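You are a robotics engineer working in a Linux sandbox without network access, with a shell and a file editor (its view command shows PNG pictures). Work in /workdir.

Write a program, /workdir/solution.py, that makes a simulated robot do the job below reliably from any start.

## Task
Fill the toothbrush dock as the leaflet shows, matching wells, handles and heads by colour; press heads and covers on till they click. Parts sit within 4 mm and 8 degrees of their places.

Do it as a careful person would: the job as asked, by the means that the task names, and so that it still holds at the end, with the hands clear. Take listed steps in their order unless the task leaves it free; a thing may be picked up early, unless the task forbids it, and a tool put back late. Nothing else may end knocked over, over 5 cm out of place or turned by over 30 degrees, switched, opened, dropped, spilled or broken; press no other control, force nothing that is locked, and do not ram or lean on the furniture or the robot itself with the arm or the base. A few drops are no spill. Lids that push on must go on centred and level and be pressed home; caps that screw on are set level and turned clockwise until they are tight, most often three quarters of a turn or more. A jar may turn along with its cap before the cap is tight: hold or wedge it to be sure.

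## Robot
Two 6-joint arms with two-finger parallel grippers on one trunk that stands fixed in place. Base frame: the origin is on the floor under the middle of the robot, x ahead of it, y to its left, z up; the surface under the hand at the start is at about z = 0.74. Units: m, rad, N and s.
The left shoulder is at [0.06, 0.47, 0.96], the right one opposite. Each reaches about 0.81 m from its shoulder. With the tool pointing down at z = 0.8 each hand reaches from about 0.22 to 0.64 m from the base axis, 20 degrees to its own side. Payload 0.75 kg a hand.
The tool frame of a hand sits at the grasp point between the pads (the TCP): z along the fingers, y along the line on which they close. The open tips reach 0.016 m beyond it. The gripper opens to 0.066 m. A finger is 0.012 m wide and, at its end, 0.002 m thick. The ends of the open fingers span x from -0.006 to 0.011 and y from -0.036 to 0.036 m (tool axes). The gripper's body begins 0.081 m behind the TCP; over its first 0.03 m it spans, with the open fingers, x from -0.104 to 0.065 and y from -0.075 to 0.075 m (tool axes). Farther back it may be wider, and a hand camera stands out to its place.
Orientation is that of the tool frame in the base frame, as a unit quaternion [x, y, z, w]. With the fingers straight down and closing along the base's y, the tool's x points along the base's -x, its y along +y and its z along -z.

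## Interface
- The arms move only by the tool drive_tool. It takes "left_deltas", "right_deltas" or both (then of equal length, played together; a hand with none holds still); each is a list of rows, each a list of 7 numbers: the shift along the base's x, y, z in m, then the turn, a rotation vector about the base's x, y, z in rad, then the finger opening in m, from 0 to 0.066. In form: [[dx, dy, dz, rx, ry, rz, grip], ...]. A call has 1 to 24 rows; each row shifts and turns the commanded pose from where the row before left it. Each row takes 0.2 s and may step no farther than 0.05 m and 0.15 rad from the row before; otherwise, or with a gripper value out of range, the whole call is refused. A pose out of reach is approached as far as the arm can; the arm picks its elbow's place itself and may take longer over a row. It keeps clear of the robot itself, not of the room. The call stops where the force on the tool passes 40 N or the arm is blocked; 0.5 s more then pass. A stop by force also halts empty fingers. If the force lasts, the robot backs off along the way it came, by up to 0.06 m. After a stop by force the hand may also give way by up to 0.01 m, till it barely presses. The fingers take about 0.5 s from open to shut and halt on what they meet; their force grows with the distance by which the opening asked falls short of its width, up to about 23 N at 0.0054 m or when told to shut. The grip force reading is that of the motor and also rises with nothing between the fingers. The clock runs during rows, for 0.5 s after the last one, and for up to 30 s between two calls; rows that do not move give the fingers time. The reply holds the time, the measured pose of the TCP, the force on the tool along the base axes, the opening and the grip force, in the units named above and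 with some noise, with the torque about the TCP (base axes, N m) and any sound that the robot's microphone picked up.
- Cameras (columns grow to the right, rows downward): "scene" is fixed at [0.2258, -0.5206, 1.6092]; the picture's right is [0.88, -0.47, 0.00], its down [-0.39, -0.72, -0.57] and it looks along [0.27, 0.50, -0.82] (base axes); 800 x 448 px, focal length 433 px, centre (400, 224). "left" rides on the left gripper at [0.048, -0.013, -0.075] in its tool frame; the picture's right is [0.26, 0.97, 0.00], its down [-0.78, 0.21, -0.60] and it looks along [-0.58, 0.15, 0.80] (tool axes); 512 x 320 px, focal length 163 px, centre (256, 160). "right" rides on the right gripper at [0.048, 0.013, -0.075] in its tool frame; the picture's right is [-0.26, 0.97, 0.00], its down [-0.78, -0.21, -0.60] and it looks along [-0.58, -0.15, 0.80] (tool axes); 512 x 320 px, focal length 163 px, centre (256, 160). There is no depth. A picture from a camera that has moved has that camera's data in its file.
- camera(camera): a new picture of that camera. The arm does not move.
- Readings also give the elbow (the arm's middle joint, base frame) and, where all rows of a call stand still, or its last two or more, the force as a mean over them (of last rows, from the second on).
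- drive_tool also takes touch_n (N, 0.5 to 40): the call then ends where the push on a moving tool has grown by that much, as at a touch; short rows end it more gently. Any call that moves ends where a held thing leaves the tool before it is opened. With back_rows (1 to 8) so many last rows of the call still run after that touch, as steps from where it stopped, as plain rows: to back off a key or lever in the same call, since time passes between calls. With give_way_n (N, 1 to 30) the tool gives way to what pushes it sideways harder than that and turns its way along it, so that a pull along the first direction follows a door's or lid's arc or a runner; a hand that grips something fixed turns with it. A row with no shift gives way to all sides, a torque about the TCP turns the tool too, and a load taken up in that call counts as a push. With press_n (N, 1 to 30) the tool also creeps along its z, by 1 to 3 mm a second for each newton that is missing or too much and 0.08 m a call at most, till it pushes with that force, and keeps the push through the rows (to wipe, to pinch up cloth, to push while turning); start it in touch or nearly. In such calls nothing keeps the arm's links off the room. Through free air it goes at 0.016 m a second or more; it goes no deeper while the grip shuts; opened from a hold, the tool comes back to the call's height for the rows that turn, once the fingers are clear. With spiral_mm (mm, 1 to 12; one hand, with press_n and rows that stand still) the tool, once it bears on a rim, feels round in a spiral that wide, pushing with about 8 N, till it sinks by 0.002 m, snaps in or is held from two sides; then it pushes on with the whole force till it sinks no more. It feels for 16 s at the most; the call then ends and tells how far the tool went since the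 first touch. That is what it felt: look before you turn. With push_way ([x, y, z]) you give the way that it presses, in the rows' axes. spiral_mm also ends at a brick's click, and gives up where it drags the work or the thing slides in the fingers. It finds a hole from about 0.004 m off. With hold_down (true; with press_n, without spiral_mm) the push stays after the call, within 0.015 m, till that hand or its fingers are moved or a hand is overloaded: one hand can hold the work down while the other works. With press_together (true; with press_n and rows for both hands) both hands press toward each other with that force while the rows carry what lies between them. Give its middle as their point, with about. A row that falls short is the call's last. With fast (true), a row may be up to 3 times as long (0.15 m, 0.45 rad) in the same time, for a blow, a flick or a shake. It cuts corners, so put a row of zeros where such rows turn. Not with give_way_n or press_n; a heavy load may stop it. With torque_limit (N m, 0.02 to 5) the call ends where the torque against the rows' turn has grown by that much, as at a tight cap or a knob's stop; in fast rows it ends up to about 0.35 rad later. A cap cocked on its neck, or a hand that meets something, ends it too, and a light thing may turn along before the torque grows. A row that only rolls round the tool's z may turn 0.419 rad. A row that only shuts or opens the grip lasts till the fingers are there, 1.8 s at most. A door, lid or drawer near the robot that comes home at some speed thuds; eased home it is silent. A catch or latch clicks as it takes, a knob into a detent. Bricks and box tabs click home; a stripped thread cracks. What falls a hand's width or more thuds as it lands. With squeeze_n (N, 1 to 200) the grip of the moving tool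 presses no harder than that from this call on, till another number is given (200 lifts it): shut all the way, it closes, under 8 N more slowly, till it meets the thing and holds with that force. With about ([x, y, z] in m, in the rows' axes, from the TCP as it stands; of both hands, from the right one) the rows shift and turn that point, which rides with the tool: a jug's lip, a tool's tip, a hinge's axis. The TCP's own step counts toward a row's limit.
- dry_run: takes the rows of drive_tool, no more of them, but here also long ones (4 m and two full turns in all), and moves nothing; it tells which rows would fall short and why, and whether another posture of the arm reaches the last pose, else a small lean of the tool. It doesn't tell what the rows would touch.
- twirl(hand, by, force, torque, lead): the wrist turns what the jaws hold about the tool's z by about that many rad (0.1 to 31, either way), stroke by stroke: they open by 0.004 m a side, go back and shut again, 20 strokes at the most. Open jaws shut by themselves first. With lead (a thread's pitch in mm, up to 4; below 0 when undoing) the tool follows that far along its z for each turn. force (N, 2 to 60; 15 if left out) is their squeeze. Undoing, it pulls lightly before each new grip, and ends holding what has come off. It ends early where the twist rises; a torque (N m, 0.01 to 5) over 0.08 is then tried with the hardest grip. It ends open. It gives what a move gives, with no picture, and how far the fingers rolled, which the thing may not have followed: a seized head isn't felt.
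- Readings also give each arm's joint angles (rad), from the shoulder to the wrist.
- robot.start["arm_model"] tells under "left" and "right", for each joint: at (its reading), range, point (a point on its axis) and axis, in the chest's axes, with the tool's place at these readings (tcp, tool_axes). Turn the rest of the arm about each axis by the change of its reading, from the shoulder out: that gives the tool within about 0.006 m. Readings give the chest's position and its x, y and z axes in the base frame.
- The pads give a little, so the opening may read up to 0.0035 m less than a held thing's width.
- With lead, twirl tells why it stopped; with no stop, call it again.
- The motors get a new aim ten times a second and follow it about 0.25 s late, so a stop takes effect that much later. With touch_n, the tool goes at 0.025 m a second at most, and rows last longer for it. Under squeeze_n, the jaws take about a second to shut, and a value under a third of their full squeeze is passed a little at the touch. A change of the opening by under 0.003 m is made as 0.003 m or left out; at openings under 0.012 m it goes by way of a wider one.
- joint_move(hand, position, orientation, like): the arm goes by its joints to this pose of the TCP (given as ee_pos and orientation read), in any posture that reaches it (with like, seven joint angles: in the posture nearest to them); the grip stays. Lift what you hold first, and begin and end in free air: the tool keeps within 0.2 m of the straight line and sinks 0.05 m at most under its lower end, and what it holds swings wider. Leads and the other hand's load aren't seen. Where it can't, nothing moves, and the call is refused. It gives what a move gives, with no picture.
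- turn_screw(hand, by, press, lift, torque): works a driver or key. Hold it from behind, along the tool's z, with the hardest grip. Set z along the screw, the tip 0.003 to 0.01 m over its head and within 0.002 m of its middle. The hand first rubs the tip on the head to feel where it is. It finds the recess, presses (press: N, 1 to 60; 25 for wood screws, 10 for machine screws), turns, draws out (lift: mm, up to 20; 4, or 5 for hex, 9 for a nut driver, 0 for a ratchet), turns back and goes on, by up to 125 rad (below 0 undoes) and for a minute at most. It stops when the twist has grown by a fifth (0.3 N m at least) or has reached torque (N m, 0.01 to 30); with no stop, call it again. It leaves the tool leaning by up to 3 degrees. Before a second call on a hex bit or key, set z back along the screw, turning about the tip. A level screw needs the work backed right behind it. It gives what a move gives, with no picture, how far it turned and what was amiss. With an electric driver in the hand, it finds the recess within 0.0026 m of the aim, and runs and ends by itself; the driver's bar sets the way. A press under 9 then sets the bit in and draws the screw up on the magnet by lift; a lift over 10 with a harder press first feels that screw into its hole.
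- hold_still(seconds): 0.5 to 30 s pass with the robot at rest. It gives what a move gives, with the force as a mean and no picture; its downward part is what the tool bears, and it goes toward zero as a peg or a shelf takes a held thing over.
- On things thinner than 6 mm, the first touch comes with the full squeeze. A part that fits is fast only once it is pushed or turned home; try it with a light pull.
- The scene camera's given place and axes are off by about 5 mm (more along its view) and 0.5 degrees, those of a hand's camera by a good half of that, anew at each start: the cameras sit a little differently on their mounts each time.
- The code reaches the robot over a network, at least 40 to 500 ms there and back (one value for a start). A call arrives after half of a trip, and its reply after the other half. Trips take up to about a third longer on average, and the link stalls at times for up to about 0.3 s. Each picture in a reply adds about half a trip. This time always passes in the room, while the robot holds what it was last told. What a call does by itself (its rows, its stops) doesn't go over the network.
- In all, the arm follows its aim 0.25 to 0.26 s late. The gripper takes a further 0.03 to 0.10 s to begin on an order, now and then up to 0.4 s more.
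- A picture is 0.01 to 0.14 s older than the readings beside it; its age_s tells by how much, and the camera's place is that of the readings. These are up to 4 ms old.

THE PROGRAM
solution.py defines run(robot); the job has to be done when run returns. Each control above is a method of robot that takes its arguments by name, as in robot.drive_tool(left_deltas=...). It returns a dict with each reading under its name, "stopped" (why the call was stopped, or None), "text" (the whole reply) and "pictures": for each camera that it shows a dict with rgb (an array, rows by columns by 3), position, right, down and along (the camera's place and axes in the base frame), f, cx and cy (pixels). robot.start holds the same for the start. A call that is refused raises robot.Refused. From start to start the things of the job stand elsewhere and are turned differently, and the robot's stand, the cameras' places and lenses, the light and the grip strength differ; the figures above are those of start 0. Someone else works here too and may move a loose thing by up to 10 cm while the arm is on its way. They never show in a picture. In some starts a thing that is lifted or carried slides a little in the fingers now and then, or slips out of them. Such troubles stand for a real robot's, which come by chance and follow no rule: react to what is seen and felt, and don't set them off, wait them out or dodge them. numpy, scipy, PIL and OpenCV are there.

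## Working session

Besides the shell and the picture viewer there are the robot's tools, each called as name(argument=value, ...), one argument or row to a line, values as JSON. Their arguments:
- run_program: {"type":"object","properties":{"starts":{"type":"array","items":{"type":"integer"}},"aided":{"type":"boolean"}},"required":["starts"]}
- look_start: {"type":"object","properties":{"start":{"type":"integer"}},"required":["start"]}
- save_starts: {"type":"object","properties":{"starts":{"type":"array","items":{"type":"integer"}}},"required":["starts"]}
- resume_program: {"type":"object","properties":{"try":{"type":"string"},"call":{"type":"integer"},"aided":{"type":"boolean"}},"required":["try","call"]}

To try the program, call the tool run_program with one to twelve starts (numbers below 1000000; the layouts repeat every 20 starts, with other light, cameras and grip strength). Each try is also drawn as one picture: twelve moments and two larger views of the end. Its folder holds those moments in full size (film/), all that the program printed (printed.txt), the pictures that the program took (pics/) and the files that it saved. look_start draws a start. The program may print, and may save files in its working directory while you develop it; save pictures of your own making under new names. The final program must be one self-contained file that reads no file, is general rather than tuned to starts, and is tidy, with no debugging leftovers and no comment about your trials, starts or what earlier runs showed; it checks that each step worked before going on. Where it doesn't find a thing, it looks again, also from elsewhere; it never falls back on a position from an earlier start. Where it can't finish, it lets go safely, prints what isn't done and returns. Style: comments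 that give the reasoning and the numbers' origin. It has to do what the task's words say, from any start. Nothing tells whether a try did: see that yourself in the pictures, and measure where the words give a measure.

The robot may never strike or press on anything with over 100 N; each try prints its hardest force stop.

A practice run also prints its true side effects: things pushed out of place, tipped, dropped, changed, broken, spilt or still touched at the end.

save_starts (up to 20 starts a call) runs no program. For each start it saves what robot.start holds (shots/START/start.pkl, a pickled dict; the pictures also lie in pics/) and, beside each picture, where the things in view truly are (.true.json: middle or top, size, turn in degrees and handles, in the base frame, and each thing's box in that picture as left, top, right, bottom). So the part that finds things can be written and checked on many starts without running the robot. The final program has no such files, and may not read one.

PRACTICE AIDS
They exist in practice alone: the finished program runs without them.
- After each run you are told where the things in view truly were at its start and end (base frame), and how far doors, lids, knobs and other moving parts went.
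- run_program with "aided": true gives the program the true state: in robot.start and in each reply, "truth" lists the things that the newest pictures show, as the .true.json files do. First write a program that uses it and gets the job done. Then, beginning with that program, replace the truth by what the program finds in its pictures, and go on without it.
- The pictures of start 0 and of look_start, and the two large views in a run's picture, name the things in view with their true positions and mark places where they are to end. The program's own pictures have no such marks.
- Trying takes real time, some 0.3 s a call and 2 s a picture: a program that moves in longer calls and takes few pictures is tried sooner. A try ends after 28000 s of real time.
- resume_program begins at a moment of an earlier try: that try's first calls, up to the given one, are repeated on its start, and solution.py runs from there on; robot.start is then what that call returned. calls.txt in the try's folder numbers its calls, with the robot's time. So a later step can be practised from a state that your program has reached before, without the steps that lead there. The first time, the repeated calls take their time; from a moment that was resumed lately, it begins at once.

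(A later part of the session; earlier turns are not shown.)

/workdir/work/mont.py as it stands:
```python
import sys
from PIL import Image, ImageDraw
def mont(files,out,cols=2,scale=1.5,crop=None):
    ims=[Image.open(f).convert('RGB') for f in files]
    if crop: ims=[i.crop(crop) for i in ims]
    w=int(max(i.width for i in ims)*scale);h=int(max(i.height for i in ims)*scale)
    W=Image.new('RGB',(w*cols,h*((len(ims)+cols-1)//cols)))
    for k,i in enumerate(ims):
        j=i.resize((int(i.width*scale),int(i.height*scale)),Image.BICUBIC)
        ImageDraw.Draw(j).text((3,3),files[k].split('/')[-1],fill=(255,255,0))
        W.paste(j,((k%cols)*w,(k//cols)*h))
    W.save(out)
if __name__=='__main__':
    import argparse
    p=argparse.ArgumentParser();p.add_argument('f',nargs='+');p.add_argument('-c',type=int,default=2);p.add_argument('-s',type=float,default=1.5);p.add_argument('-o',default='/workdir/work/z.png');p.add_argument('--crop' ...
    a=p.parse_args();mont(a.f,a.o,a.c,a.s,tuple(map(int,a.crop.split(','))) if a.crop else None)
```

```bash
cd /workdir; n=$(grep -n '^class Job' solution.py | cut -d: -f1); sed -n "$((n+331)),\$p" solution.py
```

```text
        return self.height(part, seat) < height + 3 * MM

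    def insert(self, part, seat, plan):
        """Lines the part up by the pictures and lowers it; where it lands on a rim, it lifts it and starts again.
        Gives False if the part has slid or swung so far in the fingers that it needs a new plan."""
        first, *stages = np.array(STAGES[part.kind]) * MM
        beside = dict.fromkeys(stages, np.zeros(3))
        for attempt in range(4):
            for _ in range(2):
                self.look_in_hand(part, seat.carrier)
                if not plan.hold.matches(part):
                    return False
                foot, way = seat.pose()
                self.settle(part.hand, Hold.of(part), foot + first * way + beside[stages[0]], way, 0.8 * MM)
            for height in stages:
                # A stage may also be missed by the arm's own scatter, so each gets a second command.
                if not any(self.lower(part, seat, aim, beside[height]) for aim in (height, height - MM)):
                    break
            else:
                return True
            # Bristles stand out to one side, and the pictures may be off by a millimetre the same way each time. So
            # the stage that was missed is next aimed that much beside the middle, to each side in turn.
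            beside[height] = about(2, (120 * attempt + 60 * self.mishaps) * DEG) @ [1.2 * MM, 0, 0]
            self.lower(part, seat, first + 3 * MM, 0)
        raise Trouble(f"the {part} does not go in")

    def press(self, part, seat):
        """Pushes the part home along its seat's axis: lightly into a well, and harder and harder, up to the 30 N that
        a push fit may need, till a head or cover clicks. Tells whether it did. If the hand sinks past the seat, the
        part is sliding in the fingers or is not on its handle, and more force would only do harm."""
        rig, hand, (foot, way), clicks = self.rig, part.hand, seat.pose(), self.rig.clicks
        for force in (5, 10, 15, 20, 25, 30) if part.kind in SEAT_HEIGHT else (4,):
            aim = Hold.of(part).aligned(self.tool(hand)[1], foot + self.height(part, seat) * way, way)
            rig.push(hand, self.model.joints_for(hand, *aim, rig.joints[hand]), -force * way)
            if rig.clicks > clicks or self.height(part, seat) < -5 * MM:
                break
        return rig.clicks > clicks or part.kind not in SEAT_HEIGHT

    def fit(self, part, seat, plan):
        self.carry(plan, *seat.pose(), -0.03 if part.kind in SEAT_HEIGHT else WELL_DEPTH + 3 * MM,
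                   (STAGES[part.kind][0] + 8) * MM)
        clicks = self.rig.clicks
        if self.insert(part, seat, plan):
            self.send_home(part, seat, clicks)
        else:
            self.withdraw(plan.hand)

    def send_home(self, part, seat, clicks):
        """Presses home a part that is nearly there, lets go and checks it. `clicks` counts those heard before."""
        rig, hand = self.rig, part.hand
        if part.kind not in SEAT_HEIGHT:
            # Nothing but its floor stops a part that is this deep in a well.
            self.lower(part, seat, 2 * MM, 0)
        for _ in range(3):
            if rig.clicks > clicks or self.press(part, seat):
                break
            rig.push(hand, rig.joints[hand], 0 * UP)
            self.look_in_hand(part, seat.carrier)
            if np.linalg.norm((self.pose(part)[0] - seat.pose()[0])[:2]) > 5 * MM or self.height(part, seat) < -5 * MM:
                raise Trouble(f"the {part} has missed its handle")
        clicked = rig.clicks > clicks
        if clicked:
            part.seat = seat
            self.pressed.add(seat.name())
        self.let_go(hand, part)
        self.model.loosen(seat.carrier, NUDGED)
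        self.inspect(part, seat.carrier)
        if not clicked and not self.sits(part, seat):
            raise Trouble(f"the {part} is not home")
        part.seat = seat
        self.mishaps = 0

    def set_aside(self, part, stop, plan):
        """Stands or lays the held part on the table, unless it needs a new plan."""
        hand, (foot, way) = plan.hand, stop
        self.carry(plan, foot, way, 0, LIFT)
        self.look_in_hand(part)
        if plan.hold.matches(part):
            for height in (6 * MM, 0):
                self.slide(hand, *Hold.of(part).aligned(self.tool(hand)[1], foot + height * UP, way), 5 * MM)
            self.rig.push(hand, self.rig.joints[hand], -4 * UP)
            self.let_go(hand, part)
            self.inspect(part)

    def move(self, part, seat, plan, stop):
        perched = (seat, part) in self.perched(part.kind)
        if not part.hand and self.grasp(part, plan):
            if perched:
                self.send_home(part, seat, self.rig.clicks)
            else:
                self.lift(part)
        if part.hand and stop:
            self.set_aside(part, stop, plan)
        elif part.hand:
            self.fit(part, seat, plan)

    def straighten(self, part):
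        """Sets upright what has been knocked askew in its well, without lifting it or what has clicked onto it."""
        planner = self.planner(part.kind)
        plan = planner.join(planner.taking(part), planner.seating(part.seat))
        if plan.cost < np.inf and self.grasp(part, plan):
            self.settle(plan.hand, Hold.of(part), *part.seat.pose(), MM)
            self.let_go(plan.hand, part)
            self.carry_along()
            self.inspect(part)
            self.carry_along()

    def withdraw(self, hand):
        """Gets a hand out of whatever it was in at a mishap: a held part straight up, empty fingers straight back."""
        part, world = self.held(hand), World(self.model, hand)
        if part and self.empty(hand):
            self.model.remove(part)
        elif part and part.seat:
            self.let_go(hand, part)
        elif part:
            for _ in range(STAGES[part.kind][0] // 20 + 2):
                if world.clearance(self.rig.joints[hand][None], self.rig.widths[hand], slipped(part))[0] < 0:
                    self.shift(hand, 0.02 * UP, 6 * MM)
        if not self.held(hand) and self.rig.grip[hand] < OPEN:
            if world.clearance(self.rig.joints[hand][None], OPEN)[0] < MARGIN:
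                self.shift(hand, -STAND_OFF * self.tool(hand)[1][:, 2])
            self.rig.fingers(hand, OPEN)

    # ------------------------------------------------------------ the steps of the leaflet

    def planner(self, kind):
        return Planner(self.model, self.rig.joints, kind, self.rng, min(self.mishaps, 4))

    def put_away(self, part):
        """Brings a part whose turn it is not to a free place on the table, if there is a way."""
        seats = self.open_seats(part.kind) if part.kind == "pump" else []
        for _ in range(4):
            _, plan, stop = self.planner(part.kind).by_stop(part, seats[0] if seats else None)
            if plan:
                self.move(part, None, plan, stop)
            if not part.hand:
                return
        raise Trouble(f"the {part} cannot be put down")

    def make_room(self, kind):
        """Puts away what lies on the dock, and what leans on the board that the parts of this kind stand on: taking
        them jolts the board, and a cover that drops off its edge rolls far enough to leave the table."""
        def on(part, box):
            points = (part.position + part.solid.corners @ part.axes.T - box.position) @ box.axes
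            return (np.abs(points[:, :2]) < box.solid.half[:2] - 5 * MM).all(1).any()

        loose = [part for part in self.model.things if part.kind in PROFILES and not part.seat]
        boards = [board for board in self.things("board")
                  if any(part.kind == kind and part.axes[2, 2] > 0.95 and on(part, board) for part in loose)]
        for box in self.things("dock") + boards:
            # The outermost first, for the others would set it rolling; twice round, since one part may be out of reach
            # till another is gone.
            loose.sort(key=lambda part: -abs(np.cross(part.position - box.position, part.axes[:, 2])[2]))
            for part in 2 * loose:
                if SLOPING * (box.kind == "board") <= abs(part.axes[2, 2]) < 0.95 and on(part, box):
                    self.put_away(part)

    def pull_dock(self, well, way, pull):
        """Drags the dock by the shut fingers in an empty well, if there is room and reach for that. It is done only
        once, so that the dock stays within the 5 cm that the task allows."""
        model, dock = self.model, self.things("dock")[0]
        stations = [(0, STAND_OFF), (0, 0), (pull + HOOK_PLAY, HOOK_RISE), (pull, STAND_OFF)]
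        spots = well - 5 * MM * UP + np.array(stations) @ [way, UP]
        world = World(model, "left", ignore=[dock, *(part for part in model.things if part.seat)])
        corners = dock.position + dock.solid.corners @ dock.axes.T
        gaps = [world.distance(corners + length * way).min() for length in (0, pull)]
        if self.dock_drawn or gaps[1] < min(gaps[0], 5 * MM) or not (found := hook(model, spots, [dock])):
            return
        hand, before = found[0], dock.position
        self.travel(hand, found[1])
        self.inspect(dock)
        self.rig.fingers(hand, 0)
        axes = self.tool(hand)[1]
        path = spots + dock.position - before - axes @ PADS
        self.slide(hand, path[1], axes, 6 * MM)
        if np.linalg.norm(self.tool(hand)[0] - path[1]) > 5 * MM:
            raise Trouble("the fingers do not go into the well")
        self.dock_drawn = dock.lost = True
        self.rig.haul(hand, self.line(hand, path[2], axes, 6 * MM))
        self.shift(hand, -HOOK_PLAY * way)
        self.shift(hand, STAND_OFF * UP)
        self.rig.fingers(hand, OPEN)
        self.survey()

    def shift_dock(self):
        """Moves the dock a little where its place would keep the job from being done."""
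        dock = self.things("dock")[0]
        wells = [seat.pose()[0] + WELL_DEPTH * UP for seat in self.open_seats("handle") + self.open_seats("pump")]
        wells.sort(key=lambda well: np.linalg.norm(from_shoulder(well)))
        # A far well cannot be reached past the brushes in the nearer ones. So the dock is pulled nearer and more
        # across the arm's way while it is empty: its middle moves by about 4 cm, and it turns by about 10 degrees.
        if len(wells) == len(WELLS):
            reach, along = from_shoulder(wells[-1]), unit(wells[-1] - wells[0])
            if np.hypot(*reach[:2]) > FAR_WELL and along[0] > 0.7:
                for slant, pull in ((45, PULL), (0, 0.8 * PULL)):
                    self.pull_dock(wells[0], -about(2, slant * DEG * np.sign(np.cross(reach, along)[2])) @ along, pull)
        # No finger fits between the dock and a part that lies along it, so the dock is pulled straight away from it.
        for part in [part for part in self.model.things if part.kind in PROFILES and abs(part.axes[2, 2]) < 0.2]:
            middle = part.position + part.length / 2 * part.axes[:, 2]
            local = (middle - dock.position) @ dock.axes * [1, 1, 0]
            away = dock.axes @ (local.clip(-dock.solid.half, dock.solid.half) - local)
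            if 0 < np.linalg.norm(away) < part.radius + 8 * MM and self.planner(part.kind).hardship(part) > 2 * EASY:
                for well in wells:
                    if abs(np.cross(well - middle, unit(away))[2]) < 0.06:
                        self.pull_dock(well, unit(away), PULL / 2)

    def step(self, kind):
        """Fits all parts of one kind. A part takes one move, or two with a stop; the rest is for surprises."""
        for _ in range(4 * len(STEPS[kind]) + 2):
            seats, held = self.open_seats(kind), [part for part in self.model.things if part.hand]
            if not seats:
                return
            if held and held[0].kind != kind:
                self.put_away(held[0])
                continue
            parts = held or self.loose(kind)
            if not held and self.perched(kind):
                seats, parts = zip(self.perched(kind)[0])
            move = self.planner(kind).next_move(seats, parts)
            if not move:
                break
            self.move(*move)
        # What cannot be reached may be no part at all, so the next survey seeks these anew.
        for part in self.loose(kind):
            part.lost = True
        raise Trouble(f"a {kind} is missing or out of reach")

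    def work(self):
        """Takes the steps in their order. After a mishap, and once more when all seems done, it looks at the whole
        table and goes on from what it finds there; a step that has failed PATIENCE times in a row is left undone."""
        steps = list(STEPS)
        for _ in range(len(STEPS) * PATIENCE + 10):
            kind = steps[0]
            try:
                for hand in SIDE:
                    with contextlib.suppress(*self.failures):
                        self.withdraw(hand)
                self.survey()
                if self.mishaps < 2 and any(map(self.missing, steps)):
                    raise Trouble("not all parts are in sight")
                for part in self.in_wells():
                    if not self.sits(part, part.seat) and not any(map(self.held, SIDE)):
                        self.straighten(part)
                if not any(map(self.open_seats, steps)):
                    return
                for kind in steps:
                    if not any(map(self.held, SIDE)):
                        self.make_room(kind)
                        self.shift_dock()
                    self.step(kind)
            except self.failures as trouble:
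                print(f"looking again, since {trouble}")
                self.mishaps += 1
                if self.mishaps >= PATIENCE:
                    steps.remove(kind)
                    self.mishaps = 0
                if not steps:
                    return

    def finish(self):
        """Puts down what is still held, takes the hands away, and tells what is not done."""
        for hand in SIDE:
            for _ in range(3):
                with contextlib.suppress(*self.failures):
                    self.withdraw(hand)
                    if self.held(hand):
                        self.put_away(self.held(hand))
                    self.park(hand)
                    break
        undone = [f"{count} x {kind}" for kind in STEPS
                  for count in [len(STEPS[kind]) - sum(bool(part.seat) for part in self.things(kind))] if count]
        print("not done: " + ", ".join(undone) if undone else "the dock is filled")


def run(robot):
    job = Job(robot)
    job.work()
    job.finish()
```

```bash
cd /workdir; P=runs/032_start1420/pics; ls $P | grep png | awk -F_ '$1>=426 && $1<=446' | tr '\n' ' '; echo; sed -n 425,446p runs/032_start1420/calls.txt | tr '\n' ';'; echo; ls runs/032_start1425/pics | grep png | awk -F_ '$1>=597 && $1<=690' | tr '\n' ' '
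```

```text
426_scene.png 429_left.png 430_right.png 431_scene.png 442_scene.png 444_left.png 446_left.png 
425 859.9 s drive_tool;426 860.1 s camera;427 864.8 s drive_tool;428 865.0 s camera;429 870.5 s drive_tool;430 875.2 s drive_tool;431 875.4 s camera;432 878.5 s drive_tool;433 878.7 s camera;434 882.6 s drive_tool;435 882.8 s camera;436 885.5 s drive_tool;437 885.7 s camera;438 891.5 s drive_tool;439 893.0 s drive_tool;440 893.2 s camera;441 898.3 s drive_tool;442 898.5 s camera;443 904.0 s drive_tool;444 920.9 s drive_tool;445 921.1 s camera;446 921.4 s camera;
597_scene.png 599_left.png 600_right.png 601_scene.png 611_scene.png 613_left.png 615_left.png 617_left.png 619_left.png 621_left.png 624_left.png 626_left.png 629_right.png 631_right.png 633_right.png 635_right.png 638_right.png 641_right.png 643_right.png 649_left.png 650_right.png 651_scene.png 656_left.png 657_right.png 658_scene.png 681_left.png 682_right.png 683_scene.png 686_left.png 687_right.png 688_scene.png 
```

```bash
cd /workdir; P=runs/032_start1420/pics; ls $P | grep png | awk -F_ '$1>=383 && $1<=490' | tr '\n' ' '; python3 work/mont.py $P/424_left.png $P/425_right.png $P/426_scene.png $P/429_left.png $P/430_right.png $P/431_scene.png $P/442_scene.png $P/476_scene.png -c 3 -s 0.8 -o work/z1.png; P=runs/032_start1425/pics; python3 work/mont.py $P/649_left.png $P/650_right.png $P/656_left.png $P/657_right.png $P/681_left.png $P/682_right.png $P/595_left.png $P/596_right.png $P/599_left.png $P/600_right.png -c 3 -s 1.1 -o work/z2.png; ls $P | grep png | awk -F_ '$1>=500 && $1<=612' | tr '\n' ' '
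```

```text
383_scene.png 385_left.png 386_right.png 387_scene.png 398_left.png 399_right.png 400_scene.png 404_left.png 405_right.png 406_scene.png 409_left.png 410_right.png 411_scene.png 424_left.png 425_right.png 426_scene.png 429_left.png 430_right.png 431_scene.png 442_scene.png 444_left.png 446_left.png 448_left.png 450_left.png 452_left.png 454_left.png 456_left.png 459_right.png 461_right.png 464_right.png 466_right.png 469_right.png 471_right.png 474_left.png 475_right.png 476_scene.png 486_left.png 487_right.png 488_scene.png 506_left.png 507_right.png 508_scene.png 515_left.png 516_right.png 517_scene.png 529_left.png 530_right.png 531_scene.png 535_left.png 536_right.png 537_scene.png 548_left.png 549_right.png 550_scene.png 554_left.png 555_right.png 556_scene.png 567_left.png 568_right.png 569_scene.png 572_left.png 573_right.png 574_scene.png 580_left.png 581_right.png 582_scene.png 588_left.png 589_right.png 590_scene.png 595_left.png 596_right.png 597_scene.png 599_left.png 600_right.png 601_scene.png 611_scene.png 
```

View /workdir/work/z1.png

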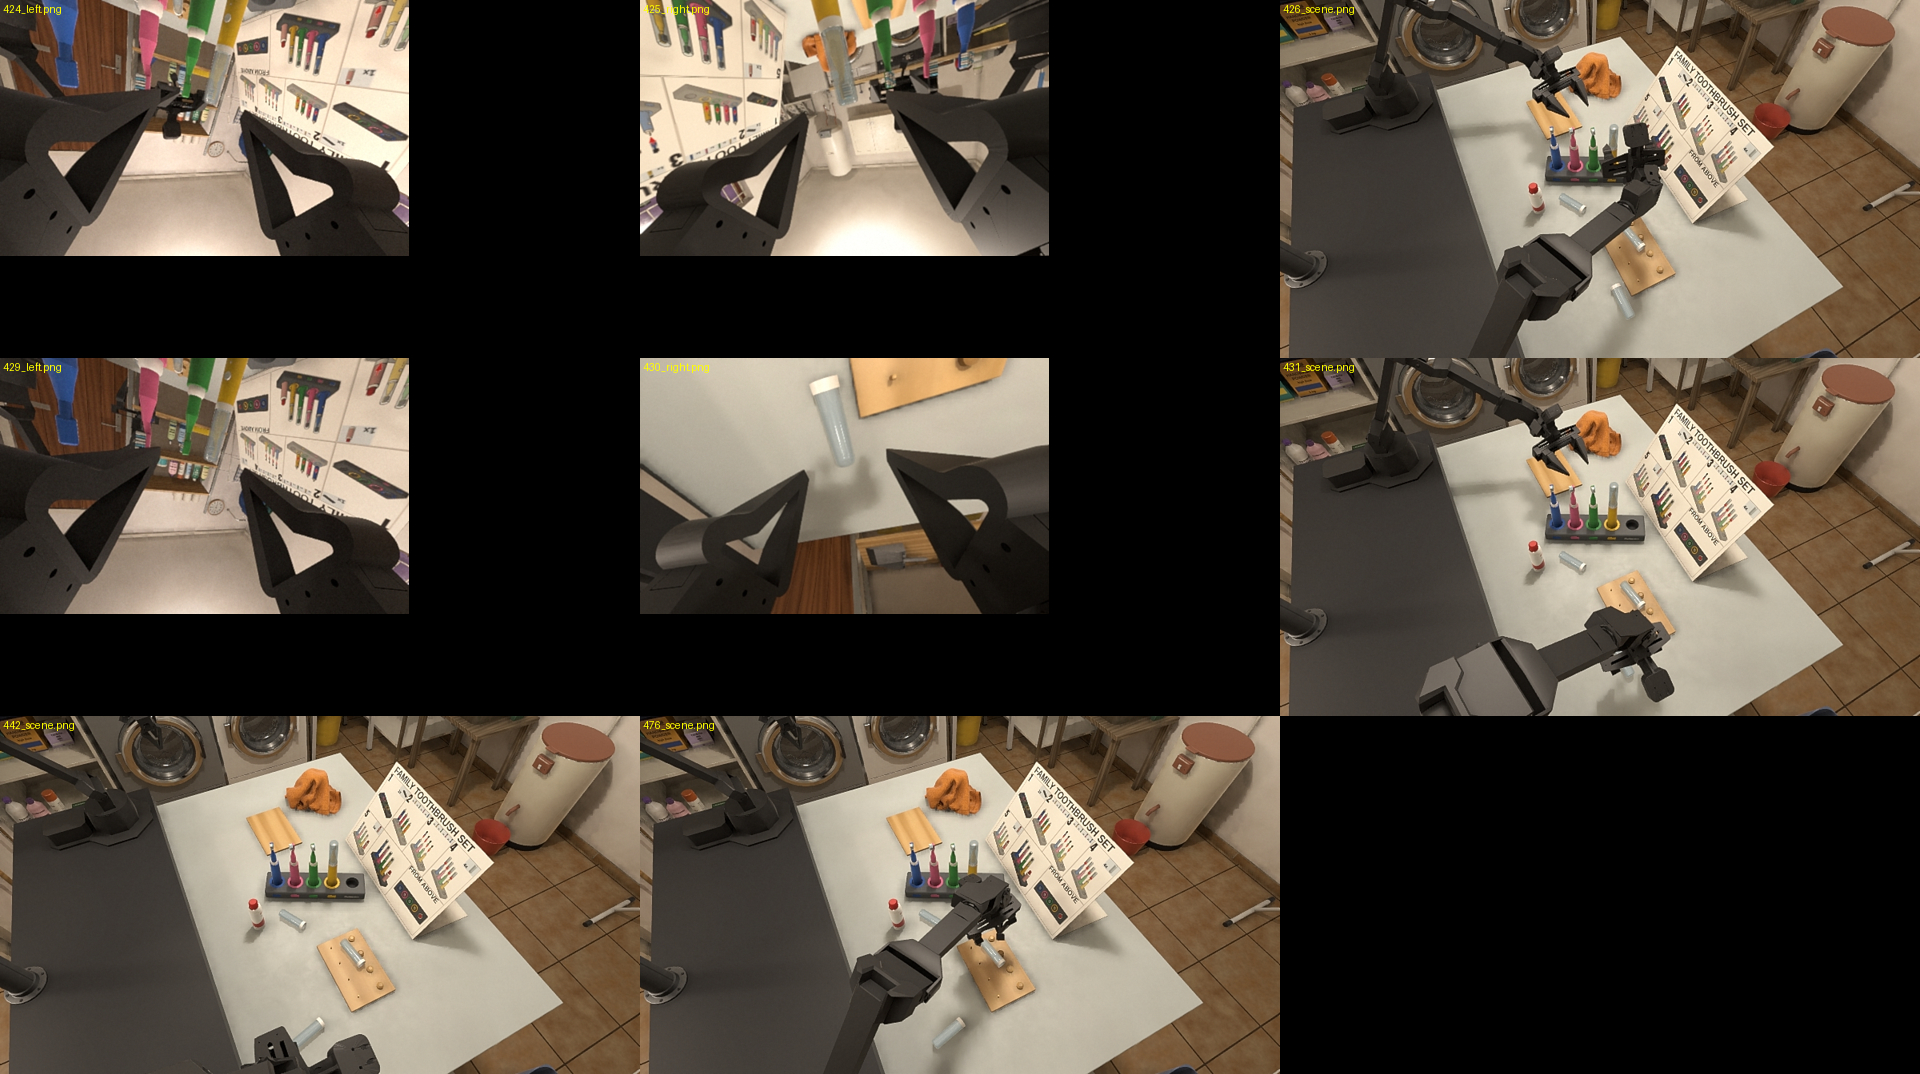

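```bash
cd /workdir; P=runs/032_start1425/pics; python3 work/mont.py $P/554_left.png $P/555_right.png $P/567_left.png $P/568_right.png $P/572_left.png $P/573_right.png $P/580_left.png $P/581_right.png $P/588_left.png $P/589_right.png $P/599_left.png $P/600_right.png -c 4 -s 0.95 -o work/z2.png; ls $P | grep png | awk -F_ '$1>=195 && $1<=360' | tr '\n' ' '
```

```text
195_scene.png 197_left.png 198_right.png 199_scene.png 206_left.png 207_right.png 208_scene.png 210_left.png 211_right.png 212_scene.png 222_left.png 223_right.png 224_scene.png 226_left.png 227_right.png 228_scene.png 235_left.png 236_right.png 237_scene.png 241_left.png 242_right.png 243_scene.png 252_left.png 253_right.png 254_scene.png 257_left.png 258_right.png 259_scene.png 270_left.png 271_right.png 272_scene.png 280_left.png 281_right.png 282_scene.png 286_left.png 287_right.png 288_scene.png 304_scene.png 306_left.png 308_left.png 310_left.png 312_left.png 314_left.png 316_left.png 318_left.png 321_left.png 324_right.png 326_right.png 328_right.png 330_right.png 332_right.png 336_right.png 338_right.png 345_left.png 346_right.png 347_scene.png 355_left.png 356_right.png 357_scene.png 360_left.png 
```

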